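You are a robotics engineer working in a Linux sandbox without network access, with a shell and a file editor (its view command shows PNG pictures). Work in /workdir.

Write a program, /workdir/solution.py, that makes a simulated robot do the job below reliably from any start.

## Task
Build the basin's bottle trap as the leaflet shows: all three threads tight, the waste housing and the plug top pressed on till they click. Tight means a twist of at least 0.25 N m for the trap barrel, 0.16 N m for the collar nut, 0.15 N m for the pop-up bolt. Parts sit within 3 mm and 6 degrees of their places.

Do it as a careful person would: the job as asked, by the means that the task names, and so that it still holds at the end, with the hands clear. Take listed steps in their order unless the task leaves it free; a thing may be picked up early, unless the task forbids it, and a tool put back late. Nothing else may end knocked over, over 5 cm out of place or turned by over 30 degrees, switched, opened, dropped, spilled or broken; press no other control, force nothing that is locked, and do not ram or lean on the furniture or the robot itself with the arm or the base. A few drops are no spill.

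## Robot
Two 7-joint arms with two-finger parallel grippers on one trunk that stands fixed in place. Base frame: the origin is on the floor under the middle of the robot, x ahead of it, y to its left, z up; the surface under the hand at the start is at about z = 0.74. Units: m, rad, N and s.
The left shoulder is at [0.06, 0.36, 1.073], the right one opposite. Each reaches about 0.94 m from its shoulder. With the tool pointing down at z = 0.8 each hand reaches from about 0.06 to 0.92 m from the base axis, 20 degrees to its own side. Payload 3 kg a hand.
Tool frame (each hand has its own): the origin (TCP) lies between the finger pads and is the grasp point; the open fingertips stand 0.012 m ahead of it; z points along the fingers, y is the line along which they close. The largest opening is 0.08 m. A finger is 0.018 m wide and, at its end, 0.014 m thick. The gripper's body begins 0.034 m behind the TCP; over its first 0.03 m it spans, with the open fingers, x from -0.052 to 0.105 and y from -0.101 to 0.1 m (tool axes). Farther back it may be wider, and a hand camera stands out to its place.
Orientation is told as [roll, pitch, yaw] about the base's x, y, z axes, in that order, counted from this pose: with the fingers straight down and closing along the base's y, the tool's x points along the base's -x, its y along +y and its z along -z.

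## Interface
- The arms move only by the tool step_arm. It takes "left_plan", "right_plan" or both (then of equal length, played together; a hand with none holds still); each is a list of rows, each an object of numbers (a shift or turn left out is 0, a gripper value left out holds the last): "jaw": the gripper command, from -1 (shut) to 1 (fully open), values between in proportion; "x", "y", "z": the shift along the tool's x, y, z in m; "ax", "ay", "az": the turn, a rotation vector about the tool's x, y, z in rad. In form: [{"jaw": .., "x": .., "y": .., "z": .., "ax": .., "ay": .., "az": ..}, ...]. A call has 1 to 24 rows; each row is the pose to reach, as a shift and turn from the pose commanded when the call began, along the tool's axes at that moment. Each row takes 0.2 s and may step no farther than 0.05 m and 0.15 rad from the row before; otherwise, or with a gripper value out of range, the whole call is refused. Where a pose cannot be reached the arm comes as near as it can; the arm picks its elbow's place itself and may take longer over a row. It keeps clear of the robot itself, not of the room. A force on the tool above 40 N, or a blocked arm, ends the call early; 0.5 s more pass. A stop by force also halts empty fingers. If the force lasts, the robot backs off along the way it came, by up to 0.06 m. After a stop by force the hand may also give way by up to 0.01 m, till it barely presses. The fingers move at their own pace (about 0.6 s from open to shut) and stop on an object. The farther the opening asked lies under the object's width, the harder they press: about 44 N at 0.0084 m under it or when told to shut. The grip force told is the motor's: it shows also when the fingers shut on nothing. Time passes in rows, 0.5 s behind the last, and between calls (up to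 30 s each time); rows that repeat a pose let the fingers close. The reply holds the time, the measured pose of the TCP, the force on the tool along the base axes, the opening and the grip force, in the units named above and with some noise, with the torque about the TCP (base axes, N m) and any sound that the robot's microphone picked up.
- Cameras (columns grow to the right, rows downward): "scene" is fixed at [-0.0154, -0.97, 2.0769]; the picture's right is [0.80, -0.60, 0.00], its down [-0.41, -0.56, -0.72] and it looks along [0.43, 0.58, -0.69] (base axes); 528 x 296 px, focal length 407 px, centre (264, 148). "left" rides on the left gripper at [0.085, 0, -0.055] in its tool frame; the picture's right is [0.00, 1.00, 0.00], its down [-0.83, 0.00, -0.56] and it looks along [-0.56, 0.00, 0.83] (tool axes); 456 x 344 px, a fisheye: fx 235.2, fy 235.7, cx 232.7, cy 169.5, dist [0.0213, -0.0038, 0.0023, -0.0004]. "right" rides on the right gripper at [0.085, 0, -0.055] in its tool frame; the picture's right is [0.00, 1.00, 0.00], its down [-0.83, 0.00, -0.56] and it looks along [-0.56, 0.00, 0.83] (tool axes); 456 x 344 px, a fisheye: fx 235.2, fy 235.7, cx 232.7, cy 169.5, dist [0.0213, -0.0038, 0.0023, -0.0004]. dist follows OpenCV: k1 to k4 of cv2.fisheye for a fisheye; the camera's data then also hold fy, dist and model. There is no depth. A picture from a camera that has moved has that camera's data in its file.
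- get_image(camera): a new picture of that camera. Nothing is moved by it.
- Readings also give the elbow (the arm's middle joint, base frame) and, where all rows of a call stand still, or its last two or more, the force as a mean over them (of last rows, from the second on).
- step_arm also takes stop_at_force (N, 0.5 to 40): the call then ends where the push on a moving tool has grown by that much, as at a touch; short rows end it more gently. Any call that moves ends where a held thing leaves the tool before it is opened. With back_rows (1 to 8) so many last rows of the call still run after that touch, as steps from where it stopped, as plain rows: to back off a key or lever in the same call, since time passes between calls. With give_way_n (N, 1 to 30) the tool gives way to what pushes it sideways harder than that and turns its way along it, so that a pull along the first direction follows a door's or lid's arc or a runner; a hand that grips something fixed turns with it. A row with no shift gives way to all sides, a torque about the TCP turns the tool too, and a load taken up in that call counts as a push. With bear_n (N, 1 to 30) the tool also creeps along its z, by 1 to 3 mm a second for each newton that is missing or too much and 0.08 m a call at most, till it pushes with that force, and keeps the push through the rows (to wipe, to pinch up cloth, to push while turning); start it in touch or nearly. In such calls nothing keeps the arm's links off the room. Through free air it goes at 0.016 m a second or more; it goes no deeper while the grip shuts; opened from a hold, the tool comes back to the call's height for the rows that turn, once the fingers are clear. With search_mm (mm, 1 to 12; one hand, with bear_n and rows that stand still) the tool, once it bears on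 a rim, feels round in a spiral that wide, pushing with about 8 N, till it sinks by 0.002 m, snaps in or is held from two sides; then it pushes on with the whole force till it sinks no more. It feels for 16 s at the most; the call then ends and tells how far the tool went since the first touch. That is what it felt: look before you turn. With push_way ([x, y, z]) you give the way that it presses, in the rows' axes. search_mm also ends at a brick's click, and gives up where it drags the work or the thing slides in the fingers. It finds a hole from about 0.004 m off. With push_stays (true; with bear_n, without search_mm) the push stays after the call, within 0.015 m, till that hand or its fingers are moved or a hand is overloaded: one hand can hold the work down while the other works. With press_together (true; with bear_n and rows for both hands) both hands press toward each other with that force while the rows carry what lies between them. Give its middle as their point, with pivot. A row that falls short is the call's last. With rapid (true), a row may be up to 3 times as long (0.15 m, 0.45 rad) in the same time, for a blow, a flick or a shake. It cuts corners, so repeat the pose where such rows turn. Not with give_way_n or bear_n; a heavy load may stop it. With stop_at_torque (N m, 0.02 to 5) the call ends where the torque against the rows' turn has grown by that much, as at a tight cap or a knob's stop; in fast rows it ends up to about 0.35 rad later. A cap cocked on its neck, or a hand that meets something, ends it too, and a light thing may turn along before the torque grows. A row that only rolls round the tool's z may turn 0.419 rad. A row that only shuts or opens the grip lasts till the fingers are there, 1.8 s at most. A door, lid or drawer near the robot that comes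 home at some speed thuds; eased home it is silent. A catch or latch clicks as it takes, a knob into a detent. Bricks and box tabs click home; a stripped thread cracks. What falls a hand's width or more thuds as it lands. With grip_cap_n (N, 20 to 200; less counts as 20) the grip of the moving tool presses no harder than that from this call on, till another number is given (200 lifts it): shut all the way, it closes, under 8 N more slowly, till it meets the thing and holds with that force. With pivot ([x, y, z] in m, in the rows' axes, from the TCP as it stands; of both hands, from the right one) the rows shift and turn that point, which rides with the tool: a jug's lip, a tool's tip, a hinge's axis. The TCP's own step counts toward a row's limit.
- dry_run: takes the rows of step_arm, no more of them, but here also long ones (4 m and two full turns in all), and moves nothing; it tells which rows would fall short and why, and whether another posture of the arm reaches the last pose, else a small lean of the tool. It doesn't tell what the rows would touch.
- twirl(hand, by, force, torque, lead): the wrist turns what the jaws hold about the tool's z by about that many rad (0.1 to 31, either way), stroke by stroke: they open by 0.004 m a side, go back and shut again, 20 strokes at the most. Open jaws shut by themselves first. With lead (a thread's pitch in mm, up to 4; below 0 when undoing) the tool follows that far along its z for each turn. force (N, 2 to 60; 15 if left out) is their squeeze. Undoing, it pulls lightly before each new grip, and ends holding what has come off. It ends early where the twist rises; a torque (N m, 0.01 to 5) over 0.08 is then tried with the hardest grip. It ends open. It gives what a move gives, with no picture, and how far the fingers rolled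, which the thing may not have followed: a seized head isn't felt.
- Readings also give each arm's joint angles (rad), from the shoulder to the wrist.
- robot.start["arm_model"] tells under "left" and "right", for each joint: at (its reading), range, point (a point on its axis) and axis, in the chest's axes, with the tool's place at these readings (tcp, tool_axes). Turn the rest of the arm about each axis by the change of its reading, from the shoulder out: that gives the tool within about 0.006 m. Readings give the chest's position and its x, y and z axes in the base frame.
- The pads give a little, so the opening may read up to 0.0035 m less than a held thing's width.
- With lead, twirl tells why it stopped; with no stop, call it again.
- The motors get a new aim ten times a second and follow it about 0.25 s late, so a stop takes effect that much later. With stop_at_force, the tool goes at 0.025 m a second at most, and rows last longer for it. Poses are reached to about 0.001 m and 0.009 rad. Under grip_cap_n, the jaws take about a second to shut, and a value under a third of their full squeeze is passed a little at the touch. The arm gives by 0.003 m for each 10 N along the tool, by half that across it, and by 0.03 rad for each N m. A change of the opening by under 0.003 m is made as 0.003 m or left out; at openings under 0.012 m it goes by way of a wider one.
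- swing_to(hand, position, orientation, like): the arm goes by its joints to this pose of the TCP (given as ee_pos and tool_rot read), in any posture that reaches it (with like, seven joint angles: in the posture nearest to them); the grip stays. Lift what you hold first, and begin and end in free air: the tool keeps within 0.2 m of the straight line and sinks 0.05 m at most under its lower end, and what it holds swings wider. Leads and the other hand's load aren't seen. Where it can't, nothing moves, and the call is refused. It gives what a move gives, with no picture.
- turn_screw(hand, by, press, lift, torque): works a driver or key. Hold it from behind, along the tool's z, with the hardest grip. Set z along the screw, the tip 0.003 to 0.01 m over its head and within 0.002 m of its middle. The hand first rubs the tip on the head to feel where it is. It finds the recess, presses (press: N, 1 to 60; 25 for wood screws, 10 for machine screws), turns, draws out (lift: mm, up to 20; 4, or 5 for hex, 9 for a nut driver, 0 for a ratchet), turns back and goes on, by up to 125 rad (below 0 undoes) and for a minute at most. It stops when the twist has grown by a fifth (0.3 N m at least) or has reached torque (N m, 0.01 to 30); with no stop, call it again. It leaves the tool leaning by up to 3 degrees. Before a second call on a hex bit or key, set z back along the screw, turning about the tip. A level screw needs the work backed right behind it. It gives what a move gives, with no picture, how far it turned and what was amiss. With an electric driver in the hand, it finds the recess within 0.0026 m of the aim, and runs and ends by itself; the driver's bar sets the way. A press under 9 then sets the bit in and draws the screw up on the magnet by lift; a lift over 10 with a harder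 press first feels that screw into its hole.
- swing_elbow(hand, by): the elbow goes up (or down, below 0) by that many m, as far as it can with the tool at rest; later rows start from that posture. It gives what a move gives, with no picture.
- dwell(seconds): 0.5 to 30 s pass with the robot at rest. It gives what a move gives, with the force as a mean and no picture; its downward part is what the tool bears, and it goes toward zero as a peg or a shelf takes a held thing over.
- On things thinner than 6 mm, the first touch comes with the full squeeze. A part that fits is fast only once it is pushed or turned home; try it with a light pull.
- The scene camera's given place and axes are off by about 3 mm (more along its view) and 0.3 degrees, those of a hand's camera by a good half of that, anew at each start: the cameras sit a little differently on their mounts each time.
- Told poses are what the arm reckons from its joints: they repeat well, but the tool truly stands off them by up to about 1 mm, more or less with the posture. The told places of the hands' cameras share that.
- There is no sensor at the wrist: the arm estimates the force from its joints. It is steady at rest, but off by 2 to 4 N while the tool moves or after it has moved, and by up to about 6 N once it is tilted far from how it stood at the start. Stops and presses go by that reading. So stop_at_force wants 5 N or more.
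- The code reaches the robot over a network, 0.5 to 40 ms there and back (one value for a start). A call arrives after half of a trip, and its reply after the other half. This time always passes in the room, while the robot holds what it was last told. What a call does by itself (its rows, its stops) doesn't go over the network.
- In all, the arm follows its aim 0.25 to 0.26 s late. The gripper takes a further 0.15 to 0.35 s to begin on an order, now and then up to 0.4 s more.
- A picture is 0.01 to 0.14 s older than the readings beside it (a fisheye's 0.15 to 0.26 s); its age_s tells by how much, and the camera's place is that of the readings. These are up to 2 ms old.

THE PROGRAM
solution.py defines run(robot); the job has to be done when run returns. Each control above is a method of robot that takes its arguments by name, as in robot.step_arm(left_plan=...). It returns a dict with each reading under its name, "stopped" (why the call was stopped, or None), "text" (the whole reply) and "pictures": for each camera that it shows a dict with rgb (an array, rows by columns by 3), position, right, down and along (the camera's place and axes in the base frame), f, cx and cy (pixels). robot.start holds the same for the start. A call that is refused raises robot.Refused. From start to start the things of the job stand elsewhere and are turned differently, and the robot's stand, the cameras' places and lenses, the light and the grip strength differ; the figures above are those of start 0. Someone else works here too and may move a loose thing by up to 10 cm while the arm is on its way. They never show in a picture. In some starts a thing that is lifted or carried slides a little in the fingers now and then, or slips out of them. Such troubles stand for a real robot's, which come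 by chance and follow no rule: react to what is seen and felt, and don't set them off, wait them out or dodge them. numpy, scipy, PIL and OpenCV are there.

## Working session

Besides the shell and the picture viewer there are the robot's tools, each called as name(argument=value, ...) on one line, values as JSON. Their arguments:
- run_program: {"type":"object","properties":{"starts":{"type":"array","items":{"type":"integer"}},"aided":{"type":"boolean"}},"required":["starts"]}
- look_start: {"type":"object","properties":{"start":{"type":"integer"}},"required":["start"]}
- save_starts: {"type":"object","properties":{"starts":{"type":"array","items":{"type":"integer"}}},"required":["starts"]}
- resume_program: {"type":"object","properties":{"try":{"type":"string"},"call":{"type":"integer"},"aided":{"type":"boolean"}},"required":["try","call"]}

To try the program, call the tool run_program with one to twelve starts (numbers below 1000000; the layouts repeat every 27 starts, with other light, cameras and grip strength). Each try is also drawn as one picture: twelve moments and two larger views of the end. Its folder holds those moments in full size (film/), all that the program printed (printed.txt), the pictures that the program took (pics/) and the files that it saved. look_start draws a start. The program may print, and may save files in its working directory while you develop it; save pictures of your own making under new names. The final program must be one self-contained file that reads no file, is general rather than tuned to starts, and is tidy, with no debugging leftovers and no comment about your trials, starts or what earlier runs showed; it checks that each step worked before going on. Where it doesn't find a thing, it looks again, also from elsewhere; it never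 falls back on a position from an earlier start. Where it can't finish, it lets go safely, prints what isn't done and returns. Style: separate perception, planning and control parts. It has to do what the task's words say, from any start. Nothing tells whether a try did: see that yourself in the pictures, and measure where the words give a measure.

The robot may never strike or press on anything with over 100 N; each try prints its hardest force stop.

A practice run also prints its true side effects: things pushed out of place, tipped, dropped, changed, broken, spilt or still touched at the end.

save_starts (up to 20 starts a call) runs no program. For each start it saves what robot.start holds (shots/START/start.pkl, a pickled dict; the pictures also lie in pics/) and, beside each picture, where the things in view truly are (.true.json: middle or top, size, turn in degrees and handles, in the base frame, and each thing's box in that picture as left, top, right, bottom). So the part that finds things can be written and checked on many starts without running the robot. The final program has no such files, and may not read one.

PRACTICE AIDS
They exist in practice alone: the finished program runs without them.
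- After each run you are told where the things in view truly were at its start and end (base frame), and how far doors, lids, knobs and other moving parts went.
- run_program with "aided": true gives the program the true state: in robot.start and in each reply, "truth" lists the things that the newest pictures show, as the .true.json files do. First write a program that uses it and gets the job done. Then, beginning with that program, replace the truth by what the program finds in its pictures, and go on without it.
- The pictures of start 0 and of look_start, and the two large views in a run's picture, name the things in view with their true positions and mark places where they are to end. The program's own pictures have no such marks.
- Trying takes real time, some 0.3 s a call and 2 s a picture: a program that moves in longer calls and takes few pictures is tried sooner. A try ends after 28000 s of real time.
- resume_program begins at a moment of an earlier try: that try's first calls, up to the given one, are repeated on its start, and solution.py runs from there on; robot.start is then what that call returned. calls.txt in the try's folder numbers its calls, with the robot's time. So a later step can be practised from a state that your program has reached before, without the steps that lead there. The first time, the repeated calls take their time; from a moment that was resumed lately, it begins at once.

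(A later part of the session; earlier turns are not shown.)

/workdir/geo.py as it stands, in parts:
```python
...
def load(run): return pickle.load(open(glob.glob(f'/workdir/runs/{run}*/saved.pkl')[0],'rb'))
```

```bash
cd /workdir; ls; echo; cat lib0.py; echo -------; cat lib1.py; echo ------; cat kin.py; echo -----; cat geo.py; echo ----; cat view.py
```

```text
e1.py
e10.py
e11.py
e12.py
e13.py
e14.py
e15.py
e16.py
e17.py
e18.py
e19.py
e2.py
e20.py
e21.py
e3.py
e4.py
e5.py
e6.py
e7.py
e8.py
e9.py
geo.py
kin.py
lib0.py
lib1.py
pics
runs
shots
solution.py
start0
tmp
view.py

import numpy as np, pickle, cv2
from scipy.spatial.transform import Rotation as Rot
R0=np.diag([-1.,1.,-1.])
def rpy2R(rpy): return Rot.from_euler('xyz',rpy).as_matrix()@R0
def R2rpy(R): return Rot.from_matrix(R@R0).as_euler('xyz')
CAMP=np.array([0.085,0,-0.055]); CAMA=np.array([-0.5626,0,0.8267])
class B:
    def __init__(s,robot):
        s.r=robot; s.last=dict(robot.start); s.n=0; s.saved=[]
    def upd(s,o):
        s.last.update({k:v for k,v in o.items()}); s.o=o; return o
    def pose(s,h): return np.array(s.last[h+'_ee_pos']), rpy2R(s.last[h+'_tool_rot'])
    def rows(s,h,p,R,jaw=None,step=0.04,astep=0.13):
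        p0,Rr=s.pose(h); d=Rr.T@(np.array(p)-p0); rv=Rot.from_matrix(Rr.T@R).as_rotvec()
        n=int(max(1,np.ceil(np.linalg.norm(d)/step),np.ceil(np.linalg.norm(rv)/astep)))
        out=[]
        for i in range(1,n+1):
            a=d*i/n;b=rv*i/n
            row=dict(x=a[0],y=a[1],z=a[2],ax=b[0],ay=b[1],az=b[2])
            row={k:float(v) for k,v in row.items()}
            if jaw is not None: row['jaw']=jaw
            out.append(row)
        return out
    def go(s,h,p,R=None,jaw=None,step=0.04,astep=0.13,**kw):
        if R is None: R=s.pose(h)[1]
        while True:
            rows=s.rows(h,p,R,jaw,step,astep)
            o=s.upd(s.r.step_arm(**{h+'_plan':rows[:24]},**kw))
            if o['stopped']:
                if 'limit' in o['stopped'] or 'as much as was asked' not in o['stopped']: print('STOP',o['stopped'][:150])
                return o
            if len(rows)<=24: return o
    def pic(s,c,name=None):
        o=s.r.get_image(camera=c); p=o['pictures'][c]
        s.saved.append(dict(name=name,cam=c,pic=p,truth=o.get('truth'),read={k:v for k,v in s.last.items() if k not in('pictures','truth','arm_model')}))
        return p
    def dump(s): pickle.dump(s.saved,open('saved.pkl','wb'))
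    def look(s,h,target,dist,R,name=None):
        p=np.array(target)-R@CAMA*dist-R@CAMP
        s.go(h,p,R); return s.pic(h,name)
def Rzx(z,xh):
    z=np.array(z,float); z/=np.linalg.norm(z); x=np.array(xh,float); x-=z*(x@z); x/=np.linalg.norm(x)
    return np.stack([x,np.cross(z,x),z],1)
def Rcam(along,up):
    # tool orientation whose camera looks along `along`, the fingers standing toward `up` in the picture
    a=np.array(along,float); a/=np.linalg.norm(a); d=np.array(up,float); d-=a*(d@a); d/=np.linalg.norm(d)
    Ct=np.array([[0,1,0],[-0.8267,0,-0.5626],[-0.5626,0,0.8267]])
    return np.stack([np.cross(d,a),d,a],1)@Ct
-------
class C(B):
    def st(s,h,tag=''):
        L=s.last; extra=[l for l in s.o['text'].split('\n') if not l.startswith(('time_s','left_','right_','chest','left joints','right joints'))]
        print(f"[{s.n}] {tag} t={L['time_s']} p={L[h+'_ee_pos']} r={L[h+'_tool_rot']} F={L[h+'_contact_force']} T={L[h+'_wrist_torque']} w={L[h+'_width']} g={L[h+'_finger_force']}",*[e[:230] for e in extra])
    def upd(s,o):
        s.n+=1; return B.upd(s,o)
    def pic(s,c,name=None):
        s.n+=1; p=B.pic(s,c,name); s.last['truth']=s.saved[-1]['truth']; return p
    def truth(s,n,h=None):
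        if h: s.pic(h,n)
        for t in s.last['truth']:
            if t['name']==n:
                print('   TRUTH',n,t['centre'],'yaw',t['yaw'],'tilt',t['tilt'],t['foot_top_z']); return t
        print('   TRUTH',n,'not seen')
    def fine(s,h,p,R=None,**kw):
        if R is None: R=s.pose(h)[1]
        s.go(h,p,R,**kw)
        for i in range(3):
            q,Q=s.pose(h)
            if np.linalg.norm(q-p)<0.0004 and np.linalg.norm(Rot.from_matrix(Q.T@R).as_rotvec())<0.005: break
            s.go(h,p,R)
    def jaw(s,h,w,**kw):
        return s.upd(s.r.step_arm(**{h+'_plan':[dict(jaw=float(np.clip(w/0.04-1,-1,1)))]},**kw))
    def rel(s,h,d,step=0.02,**kw):
        return s.go(h,s.pose(h)[0]+np.array(d),None,step=step,**kw)
    def over(s,h,p,R,z=0.92):
        q=s.pose(h)[0]
        if q[2]<z-0.002: s.go(h,[q[0],q[1],z])
        s.go(h,[p[0],p[1],z],R)
    def call(s,name,**kw): return s.upd(getattr(s.r,name)(**kw))
def W(w): return float(np.clip(w/0.04-1,-1,1))
def yawR(y): return rpy2R([0,0,y])
class D(C):
    def rows(s,h,p,R,jaw=None,step=0.04,astep=0.13):
        p0,Rr=s.pose(h); d=Rr.T@(np.array(p)-p0); rv=Rot.from_matrix(Rr.T@R).as_rotvec()
        n=max(np.linalg.norm(d)/step,np.linalg.norm(rv)/astep,1e-6)
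        u=[1.0]; 
        if step>0.0051:
            for k in (0.08,0.25,0.55):
                if u[-1]-k/n>0.02/n: u.append(u[-1]-k/n)
        m=int(np.ceil(u[-1]*n-1e-9)); u=[u[-1]*i/m for i in range(1,m)]+u[::-1]
        out=[]
        for t in u:
            row={k:float(v) for k,v in zip(('x','y','z','ax','ay','az'),np.r_[d,rv]*t)}
            if jaw is not None: row['jaw']=jaw
            out.append(row)
        return out
    def S(s,h,rows,tag='',**kw):
        s.upd(s.r.step_arm(**{h+'_plan':rows},**kw)); s.st(h,tag)
    def down(s,h,dz,f=6,step=0.003,tag='down'):
        s.rel(h,[0,0,-dz],step=step,stop_at_force=f); s.st(h,tag)
    def st(s,h,tag=''):
        L=s.last; extra=[l for l in s.o['text'].split('\n') if not l.startswith(('time_s','left_','right_','chest','left joints','right joints','stops so far'))]
        extra=[e.replace('the force on the tool changed by as much as was asked','FORCE').replace("; the commanded pose now lies on the row's line, as far along as the tool got",'') for e in extra]
        print(f"[{s.n}] {tag} t={L['time_s']} p={L[h+'_ee_pos']} r={L[h+'_tool_rot']} F={L[h+'_contact_force']} T={L[h+'_wrist_torque']} w={L[h+'_width']} g={L[h+'_finger_force']}".replace(', ',' '),*[e[:330] for e in extra])
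Z=np.array([0,0,1.])
def hv(deg): return np.array([np.cos(np.radians(deg)),np.sin(np.radians(deg)),0])
------
import numpy as np
from scipy.spatial.transform import Rotation as Rot
def rotm(a,t):
    K=np.array([[0,-a[2],a[1]],[a[2],0,-a[0]],[-a[1],a[0],0]]); return np.eye(3)+np.sin(t)*K+(1-np.cos(t))*K@K
class Arm:
    def __init__(s,start,h):
        m=start['arm_model'][h]; o=np.array(start['chest position']); 
        s.q0=np.array(m['at']); s.ax=np.array(m['axis']); s.ax/=np.linalg.norm(s.ax,axis=1)[:,None]; s.pt=np.array(m['point'])+o
        s.tcp=np.array(m['tcp'])+o; s.R=Rot.from_matrix(np.array(m['tool_axes']).T).as_matrix(); s.lo,s.hi=np.array(m['range']).T
    def fk(s,q):
        R=np.eye(3); t=np.zeros(3); A=np.zeros((7,3)); P=np.zeros((7,3))
        for i in range(7):
            A[i]=R@s.ax[i]; P[i]=R@s.pt[i]+t
            M=rotm(s.ax[i],q[i]-s.q0[i]); t=t+R@(s.pt[i]-M@s.pt[i]); R=R@M
        return R@s.tcp+t,R@s.R,A,P
    def ik(s,p,R,q,n=80,margin=0.0,bias=None):
        q=np.array(q,float)
        for it in range(n):
            a,B,A,P=s.fk(q); e=np.r_[p-a,0.3*Rot.from_matrix(R@B.T).as_rotvec()]
            if np.linalg.norm(e)<2e-4 and (bias is None or it>30): return q,True
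            J=np.vstack([np.cross(A,a-P).T,0.3*A.T]); Ji=J.T@np.linalg.inv(J@J.T+1e-4*np.eye(6))
            d=Ji@e
            if bias is not None and it<30: d+=0.3*(np.eye(7)-Ji@J)@(bias-q)
            d*=min(1,0.3/(np.abs(d).max()+1e-9)); q=np.clip(q+d,s.lo+margin,s.hi-margin)
        return q,False
-----
import numpy as np, cv2, pickle, glob
from scipy.spatial.transform import Rotation as Rot
class Cam:
    def __init__(s,pic,dp=(0,0,0),dr=(0,0,0)):
        R=np.stack([pic['right'],pic['down'],pic['along']],1); u,_,v=np.linalg.svd(R); R=u@v
        s.p=np.array(pic['position'])+R@np.array(dp,float); s.R=R@Rot.from_rotvec(dr).as_matrix()
        s.f=np.array([pic['f'],pic.get('fy',pic['f'])]); s.c=np.array([pic['cx'],pic['cy']]); s.k=pic.get('dist'); s.rgb=pic['rgb']
    def proj(s,P):
        q=(np.asarray(P)-s.p)@s.R
        if s.k is None: return q[...,:2]/q[...,2:]*s.f+s.c
        r=np.hypot(q[...,0],q[...,1])+1e-12; t=np.arctan2(r,q[...,2]); t2=t*t
        td=t*(1+t2*(s.k[0]+t2*(s.k[1]+t2*(s.k[2]+t2*s.k[3]))))
        return q[...,:2]*(td/r)[...,None]*s.f+s.c
    def ray(s,uv):
        m=(np.asarray(uv,float)-s.c)/s.f; td=np.hypot(m[...,0],m[...,1])+1e-12; t=td.copy()
        for _ in range(8):
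            t2=t*t; t=td/(1+t2*(s.k[0]+t2*(s.k[1]+t2*(s.k[2]+t2*s.k[3]))))
        return np.concatenate([m*(np.sin(t)/td)[...,None],np.cos(t)[...,None]],-1)@s.R.T
    def plane(s,o,ex,ey,nx,ny,res):
        gx,gy=np.meshgrid((np.arange(nx)-nx/2)*res,(np.arange(ny)-ny/2)*res)
        uv=s.proj(np.array(o)+gx[...,None]*np.array(ex)+gy[...,None]*np.array(ey)).astype(np.float32)
        return cv2.remap(s.rgb,uv[...,0],uv[...,1],cv2.INTER_CUBIC)
def load(run): return pickle.load(open(glob.glob(f'/workdir/runs/{run}*/saved.pkl')[0],'rb'))
----
import pickle,sys,cv2,numpy as np,glob
run=sys.argv[1]; out=sys.argv[2]; sc=float(sys.argv[3]); cols=int(sys.argv[4])
S=pickle.load(open(glob.glob(f'runs/{run}*/saved.pkl')[0],'rb'))
idx=[int(a) for a in sys.argv[5].split(',')] if len(sys.argv)>5 and sys.argv[5]!='all' else range(len(S))
crop=[int(a) for a in sys.argv[6].split(',')] if len(sys.argv)>6 else None
ims=[]
for i in idx:
    im=S[i]['pic']['rgb']
    if S[i]['cam']!='scene': im=im[::-1,::-1]
    if crop: im=im[crop[1]:crop[3],crop[0]:crop[2]]
    im=cv2.resize(np.ascontiguousarray(im),None,fx=sc,fy=sc,interpolation=cv2.INTER_CUBIC)
    cv2.putText(im,f"{i} {S[i]['name']}",(5,18),0,0.6,(255,0,0),2); ims.append(im)
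H=max(i.shape[0] for i in ims);W=max(i.shape[1] for i in ims)
ims=[np.pad(i,((0,H-i.shape[0]),(0,W-i.shape[1]),(0,0))) for i in ims]
while len(ims)%cols: ims.append(np.zeros_like(ims[0]))
cv2.imwrite(out,np.vstack([np.hstack(ims[i:i+cols]) for i in range(0,len(ims),cols)])[:,:,::-1])
```

```bash
cd /workdir; cat e21.py; ls runs; ls shots; cat shots/7/pics/*scene*.true.json | head -c 5000
```

```text
import time
def both(b,pl,Rl,pr,Rr):
    while True:
        a=b.rows('left',pl,Rl,1.0); c=b.rows('right',pr,Rr,1.0); n=max(len(a),len(c)); a+=[a[-1]]*(n-len(a)); c+=[c[-1]]*(n-len(c))
        b.upd(b.r.step_arm(left_plan=a[:24],right_plan=c[:24]))
        if n<=24: return
def run(robot):
    b=D(robot)
    for c in ('left','right'): b.saved.append(dict(name='start',cam=c,pic=robot.start['pictures'][c],truth=robot.start.get('truth'),read={k:v for k,v in b.last.items() if k not in('pictures','truth','arm_model')}))
    R=Rcam([np.sin(0.28),0,-np.cos(0.28)],[1,0,0]); T={}
    for yl,yr in ((0.36,-0.10),(0.13,-0.33)):
        both(b,np.array([0.66,yl,1.02])-R@CAMP,R,np.array([0.66,yr,1.02])-R@CAMP,R); time.sleep(0.3)
        for h in ('left','right'):
            b.pic(h,'survey'); T.update({t['name']:t for t in b.last['truth']})
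    both(b,[0.55,0.35,1.0],yawR(0),[0.55,-0.35,1.0],yawR(0))
    G={'hair sieve':(0.060,0.03),'dip tube':(0.086,0.046),'collar nut':(0.018,0.064),'waste housing':(0.030,0.07),'strainer flange':(0.0165,0.072),'plug top':(0.0155,0.072)}
    n=0
    for name,(gz,op) in G.items():
        t=T.get(name)
        if not t or t['tilt']>2: continue
        c=np.array(t['centre']); h='left' if name in('hair sieve','dip tube') else 'right'; sh=np.array([0.06,0.36 if h=='left' else -0.36])
        if np.linalg.norm(c[:2]-sh)>0.79: continue
        others=[np.array(u['centre'][:2]) for k,u in T.items() if k!=name and 'board' not in k and 'leaflet' not in k and u['centre'][2]>0.74]
        def clear(y): return min(np.linalg.norm(o-c[:2]-s*hv(y+90)[:2]) for o in others for s in (-0.045,0.045))
        y=max((-60,-30,0,30,60),key=clear)
        if clear(y)<0.055: continue
        tb=T.get('dip tube')
        if name!='dip tube' and tb and np.linalg.norm(np.array(tb['centre'][:2])-c[:2])<0.135: continue
        R=yawR(np.radians(y)); c[2]=t['foot_top_z'][0]+gz
        b.over(h,c,R,0.92); b.go(h,c+Z*0.05,R,jaw=W(op)); time.sleep(0.3); b.pic(h,'pre '+name); u=[u for u in b.last['truth'] if u['name']==name]
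        if not u or np.linalg.norm(np.array(u[0]['centre'])-t['centre'])>0.003: print('MOVED',name,t['centre'],u and u[0]['centre']); b.rel(h,[0,0,0.1]); b.go(h,[0.55,sh[1],1.0],yawR(0)); continue
        b.go(h,c+Z*0.012,R); b.go(h,c,R,step=0.005,stop_at_force=8); b.jaw(h,0); out=[]; lost=False
        for k,d in enumerate(([0,0,0],[0,0,0.04],[0,0,0.16],[-0.1,0,0.16],[0,0,0.16])):
            if k: b.go(h,c+d,R)
            o=b.o; time.sleep(0.3); b.pic(h,f'held{k} '+name); u=[u for u in b.last['truth'] if u['name']==name]; p,Q=b.pose(h)
            out.append((np.round(Q.T@(np.array(u[0]['centre'])-p)*1000).astype(int).tolist(),u[0]['tilt'],b.last[h+'_width']) if u else None)
            if o['stopped'] or 'heard' in o['text']: out.append(o['text'].split('chest axes')[1][40:300])
            if b.last[h+'_width']<0.003: lost=True; break
        print(name,'g',b.last[h+'_finger_force'],*out,u[0] if lost and u else '')
        if not lost: b.go(h,c+Z*0.015,R); b.rel(h,[0,0,-0.02],step=0.005,stop_at_force=6); b.jaw(h,op)
        b.go(h,[c[0],c[1],0.93]); b.go(h,[0.55,sh[1],1.0],yawR(0)); n+=1
        if n>=3: break
    b.dump()
002_start1
004_start0
005_start0
006_start0
007_start0
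008_start0
009_start0
010_start7
011_start7
012_start7
013_start7
014_start7
015_start7
016_start7
017_start7
018_start7
019_start7
020_start7
021_start7
022_start7
023_start7
024_start7
025_start7
026_start7
027_start7
028_start7
029_start7
030_start100
030_start101
030_start102
030_start103
030_start104
030_start105
030_start106
030_start107
030_start108
030_start109
030_start110
030_start111
0
1
10
11
12
13
14
15
16
17
18
19
2
20
21
22
23
24
25
26
27
28
3
4
5
54
6
7
8
9
{"time_s": 0.0, "things": [{"name": "hair sieve", "centre": [0.637, 0.0, 0.777], "size": [0.042, 0.042, 0.058], "yaw": -66.0, "tilt": 0, "foot_top_z": [0.748, 0.806], "box": [260, 131, 266, 146]}, {"name": "base seal", "centre": [0.672, 0.155, 0.759], "size": [0.058, 0.058, 0.005], "yaw": -90.0, "tilt": 0, "foot_top_z": [0.757, 0.762], "box": [236, 170, 257, 189]}, {"name": "dip tube", "centre": [0.774, 0.129, 0.797], "size": [0.032, 0.032, 0.098], "yaw": -51.0, "tilt": 0, "foot_top_z": [0.748, 0.846], "box": [203, 144, 219, 174]}, {"name": "tube washer", "centre": [0.743, 0.36, 0.751], "size": [0.039, 0.039, 0.007], "yaw": 114.0, "tilt": 0, "foot_top_z": [0.748, 0.755], "box": [193, 238, 210, 255]}, {"name": "waste gasket", "centre": [0.672, -0.205, 0.76], "size": [0.058, 0.058, 0.006], "yaw": -90.0, "tilt": 0, "foot_top_z": [0.757, 0.763]}, {"name": "strainer flange", "centre": [0.789, -0.172, 0.757], "size": [0.059, 0.059, 0.019], "yaw": 176.0, "tilt": 0, "foot_top_z": [0.748, 0.767], "box": [222, 89, 240, 102]}, {"name": "trap barrel", "centre": [0.62, 0.368, 0.77], "size": [0.093, 0.058, 0.072], "yaw": 153.0, "tilt": 93, "foot_top_z": [0.726, 0.814], "box": [228, 230, 270, 273]}, {"name": "collar nut", "centre": [0.639, -0.113, 0.758], "size": [0.05, 0.05, 0.021], "yaw": 26.0, "tilt": 0, "foot_top_z":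 [0.748, 0.769]}, {"name": "waste housing", "centre": [0.775, -0.067, 0.769], "size": [0.056, 0.056, 0.042], "yaw": 81.0, "tilt": 0, "foot_top_z": [0.748, 0.79], "box": [219, 106, 237, 125]}, {"name": "pop-up bolt", "centre": [0.706, -0.317, 0.759], "size": [0.022, 0.022, 0.06], "yaw": 85.0, "tilt": 90, "foot_top_z": [0.748, 0.77], "box": [254, 68, 261, 75]}, {"name": "plug top", "centre": [0.81, -0.326, 0.758], "size": [0.058, 0.058, 0.021], "yaw": -170.0, "tilt": 0, "foot_top_z": [0.748, 0.769], "box": [227, 61, 243, 72]}, {"name": "trap base", "centre": [0.74, 0.02, 0.776], "size": [0.056, 0.056, 0.056], "yaw": -90.0, "tilt": 0, "foot_top_z": [0.748, 0.804], "box": [223, 124, 242, 145]}, {"name": "grey draining board", "centre": [0.74, 0.02, 0.755], "size": [0.74, 0.255, 0.03], "yaw": -90.0, "tilt": 0, "foot_top_z": [0.74, 0.77], "box": [150, 64, 273, 268]}]}
```

```bash
cd /workdir; python view.py 030_start100 tmp/a.png 1.4 2 2,3,4,5; python view.py 030_start103 tmp/b.png 1.0 4 all
```

```text
(no output)
```

View /workdir/tmp/a.png

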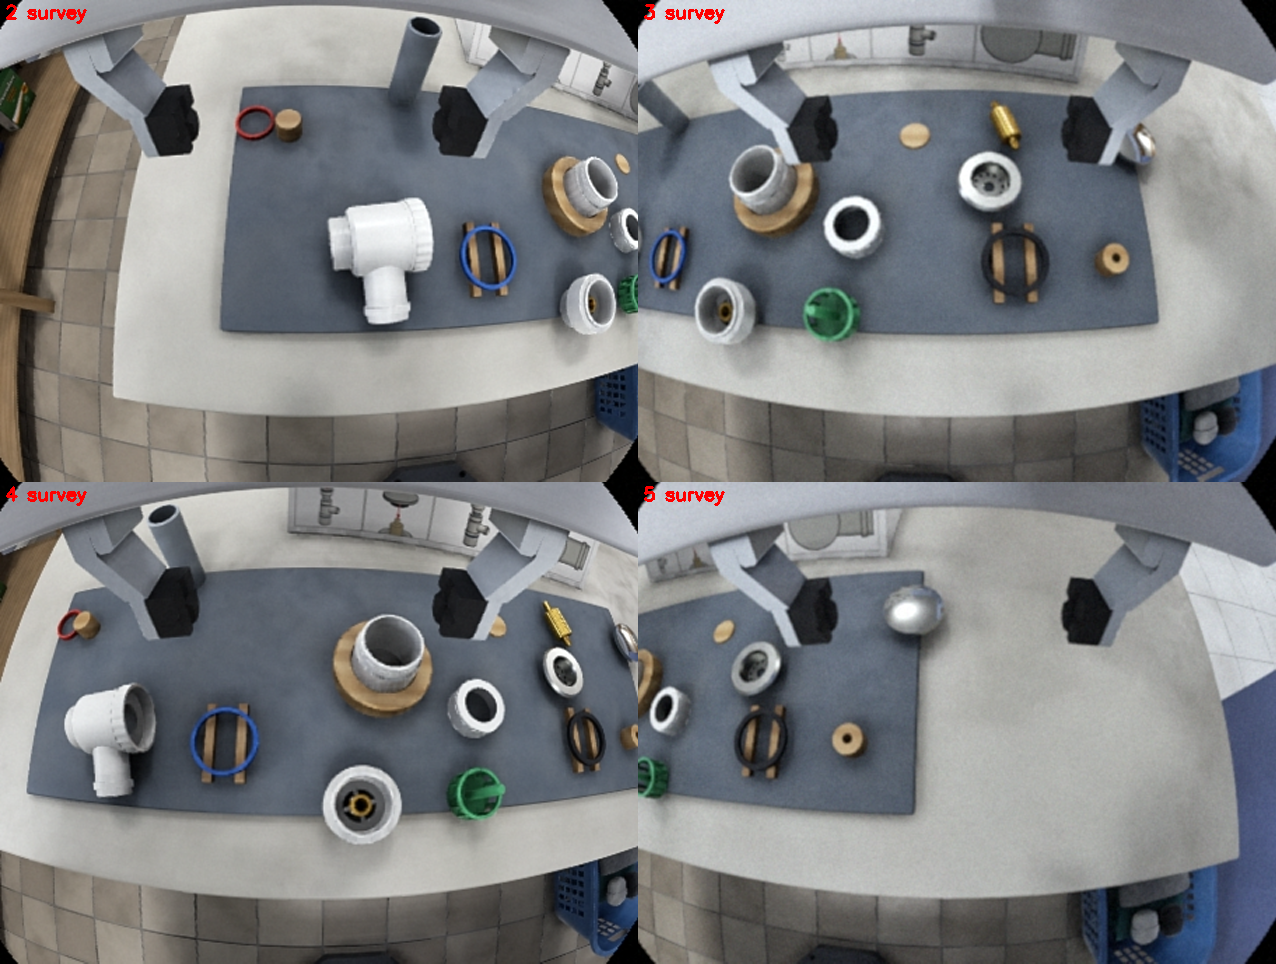

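View /workdir/tmp/b.png

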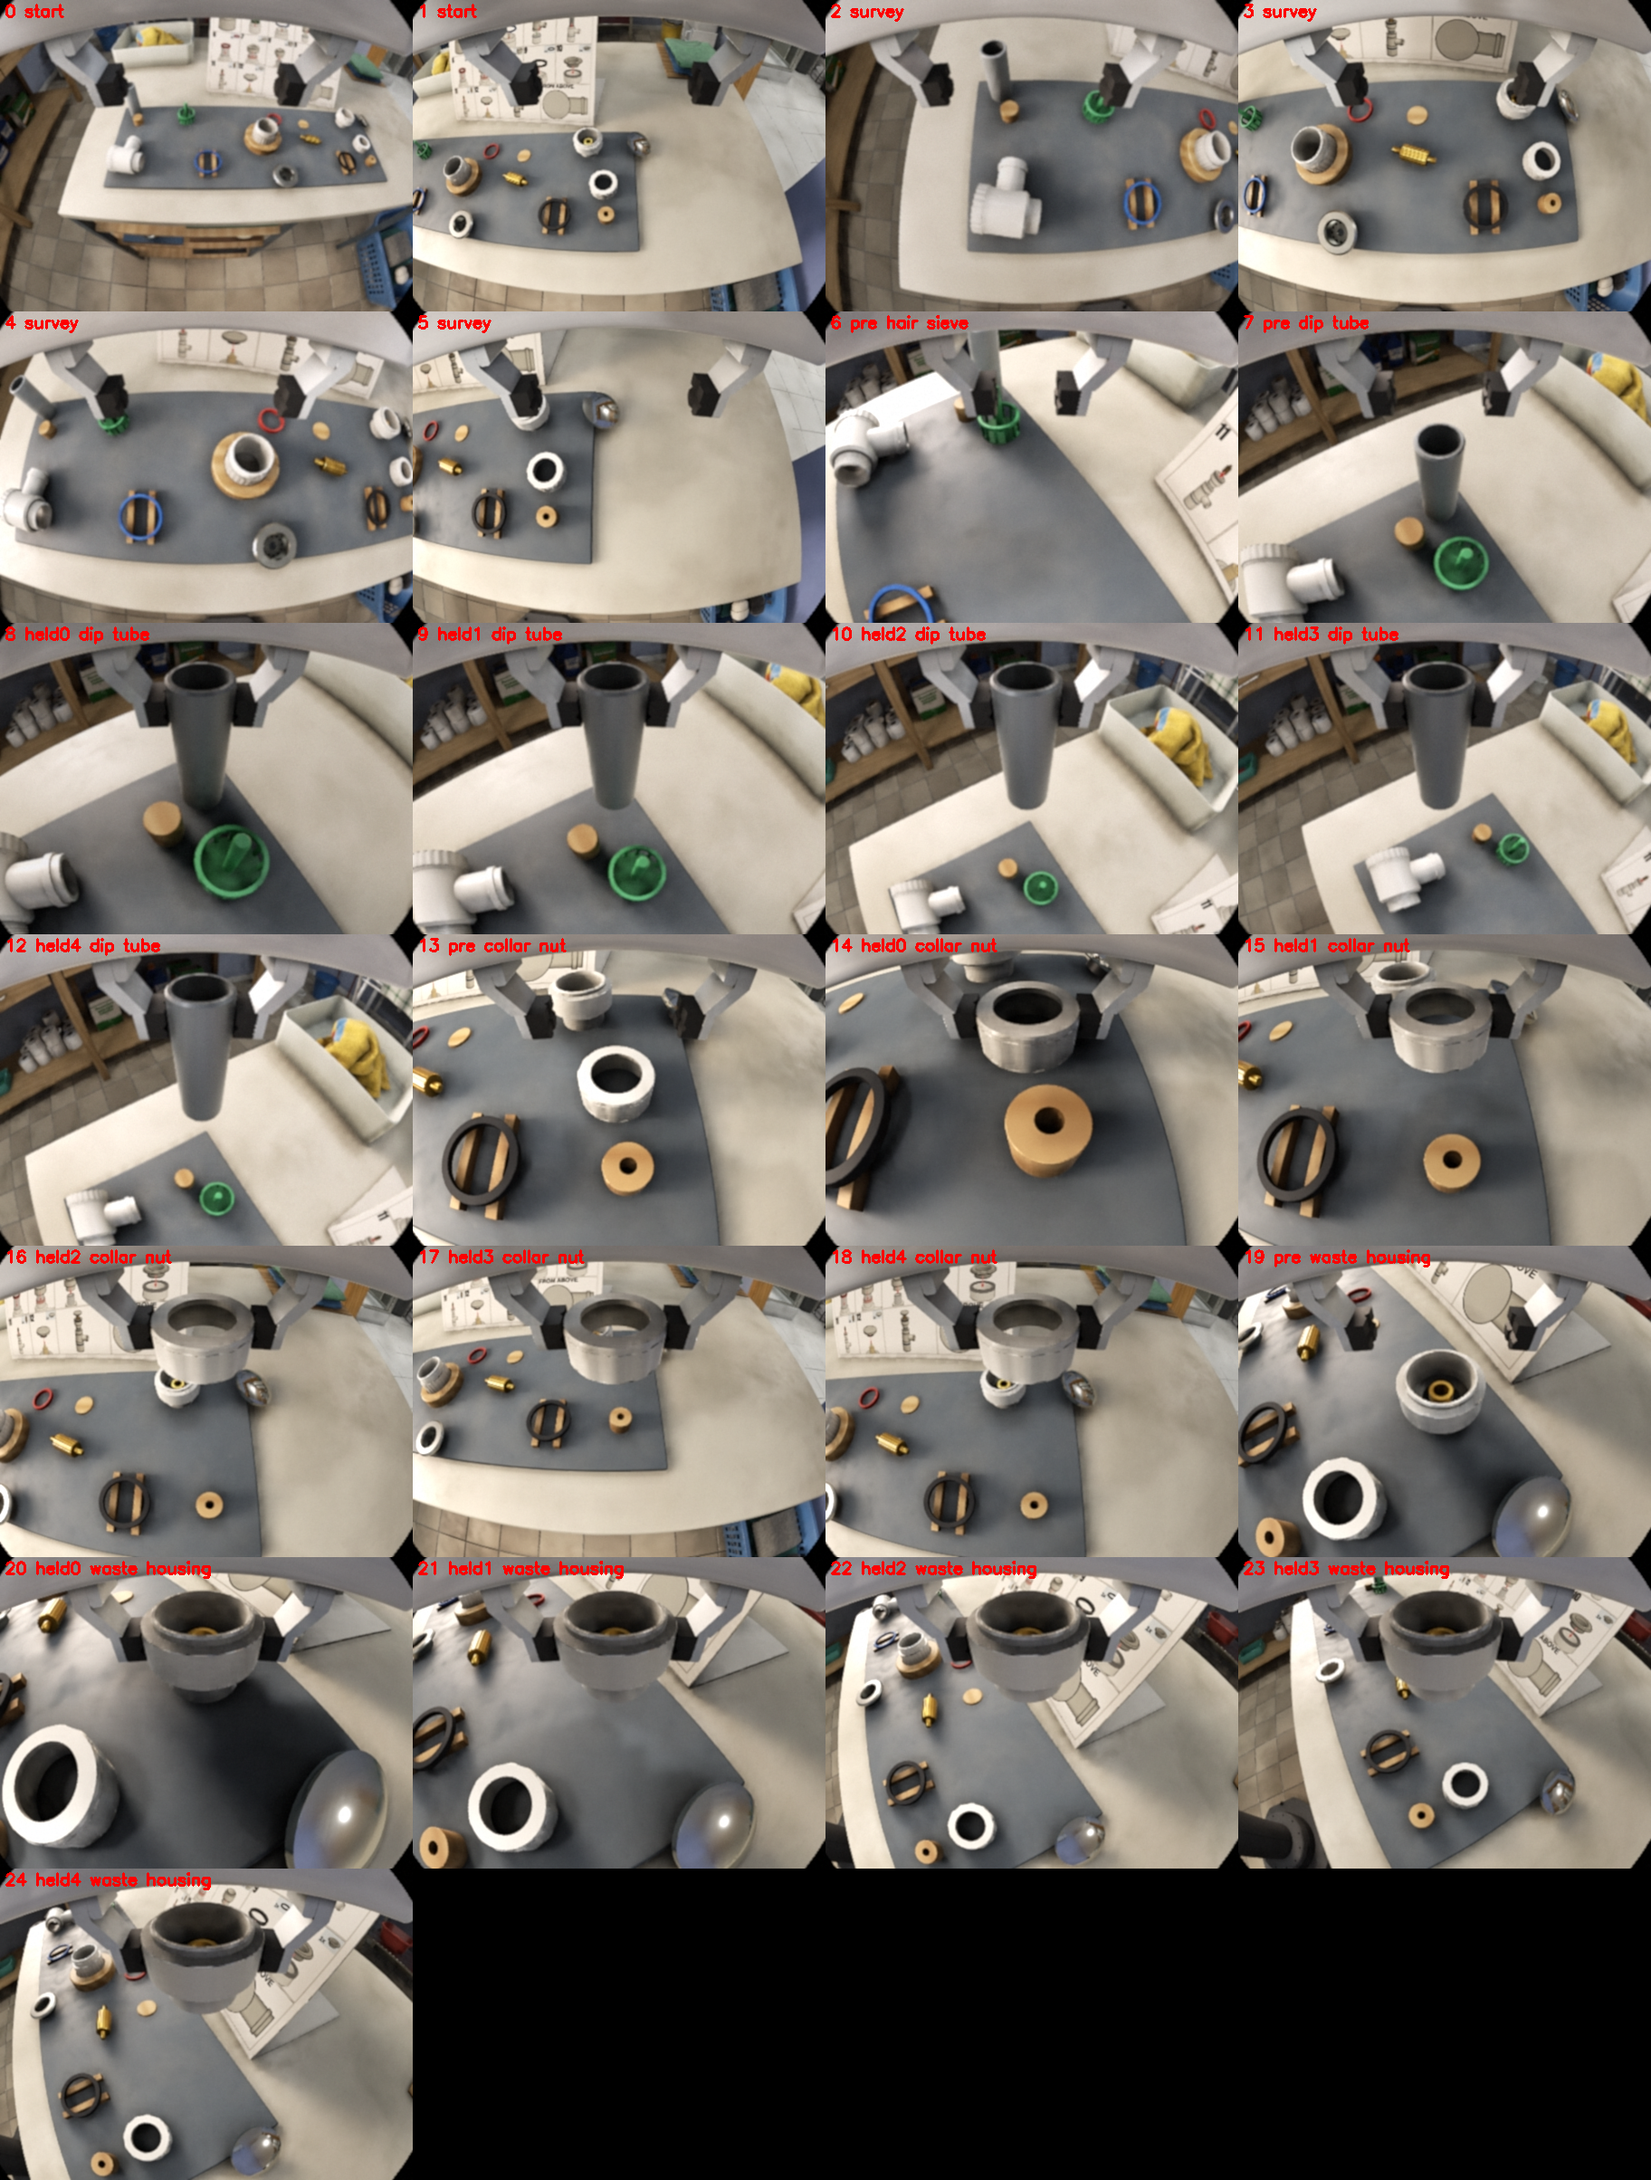

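```bash
cd /workdir; python - <<'E'
from geo import *
S=load('005')
for i,s in enumerate(S): print(i,s['name'],s['cam'],np.round(s['pic']['position'],3),np.round(s['pic']['along'],2))
E
python view.py 005 tmp/a.png 1.5 6 all 138,82,328,262; grep -h -i -A3 "dry" runs/009*/printed.txt | head -20 | cut -c1-600; grep -l dry_run e*.py
```

```text
0 strainer flange right [ 0.568 -0.301  0.882] [ 0.56  0.   -0.83]
1 strainer flange right [ 0.527 -0.299  0.82 ] [ 0.89 -0.01 -0.45]
2 pop-up bolt right [ 0.756 -0.324  0.876] [ 0.56  0.   -0.83]
3 pop-up bolt right [ 0.716 -0.323  0.816] [ 0.89 -0.   -0.45]
4 waste gasket right [ 0.588 -0.156  0.885] [ 0.56  0.   -0.83]
5 waste gasket right [ 0.548 -0.156  0.823] [ 0.89 -0.   -0.45]
6 plug top right [ 0.649 -0.059  0.883] [ 0.57  0.   -0.82]
7 plug top right [ 0.608 -0.059  0.822] [ 0.89 -0.   -0.45]
8 collar nut right [ 0.556 -0.007  0.883] [ 0.56  0.   -0.83]
9 collar nut right [ 0.515 -0.007  0.821] [ 0.89 -0.   -0.45]
10 waste housing right [ 0.739 -0.115  0.893] [ 0.57 -0.   -0.82]
11 waste housing right [ 0.7   -0.115  0.834] [ 0.89  0.   -0.46]
12 hair sieve left [0.527 0.104 0.917] [ 0.56 -0.01 -0.83]
13 hair sieve left [0.472 0.103 0.854] [ 0.89 -0.   -0.46]
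14 trap base left [0.644 0.07  0.916] [ 0.56 -0.   -0.83]
15 trap base left [0.588 0.071 0.853] [ 0.89 -0.   -0.46]
16 trap barrel left [0.692 0.154 0.911] [ 0.56  0.   -0.83]
17 trap barrel left [0.637 0.153 0.849] [ 0.89  0.   -0.46]
18 base seal left [0.577 0.205 0.899] [ 0.56  0.   -0.83]
19 base seal left [0.52  0.205 0.836] [ 0.89  0.   -0.45]
20 tube washer left [0.611 0.364 0.89 ] [ 0.56  0.   -0.83]
21 tube washer left [0.557 0.366 0.828] [ 0.89 -0.   -0.46]
22 dip tube left [0.746 0.394 0.938] [ 0.56  0.   -0.83]
23 dip tube left [0.69  0.392 0.874] [ 0.89  0.   -0.46]
```

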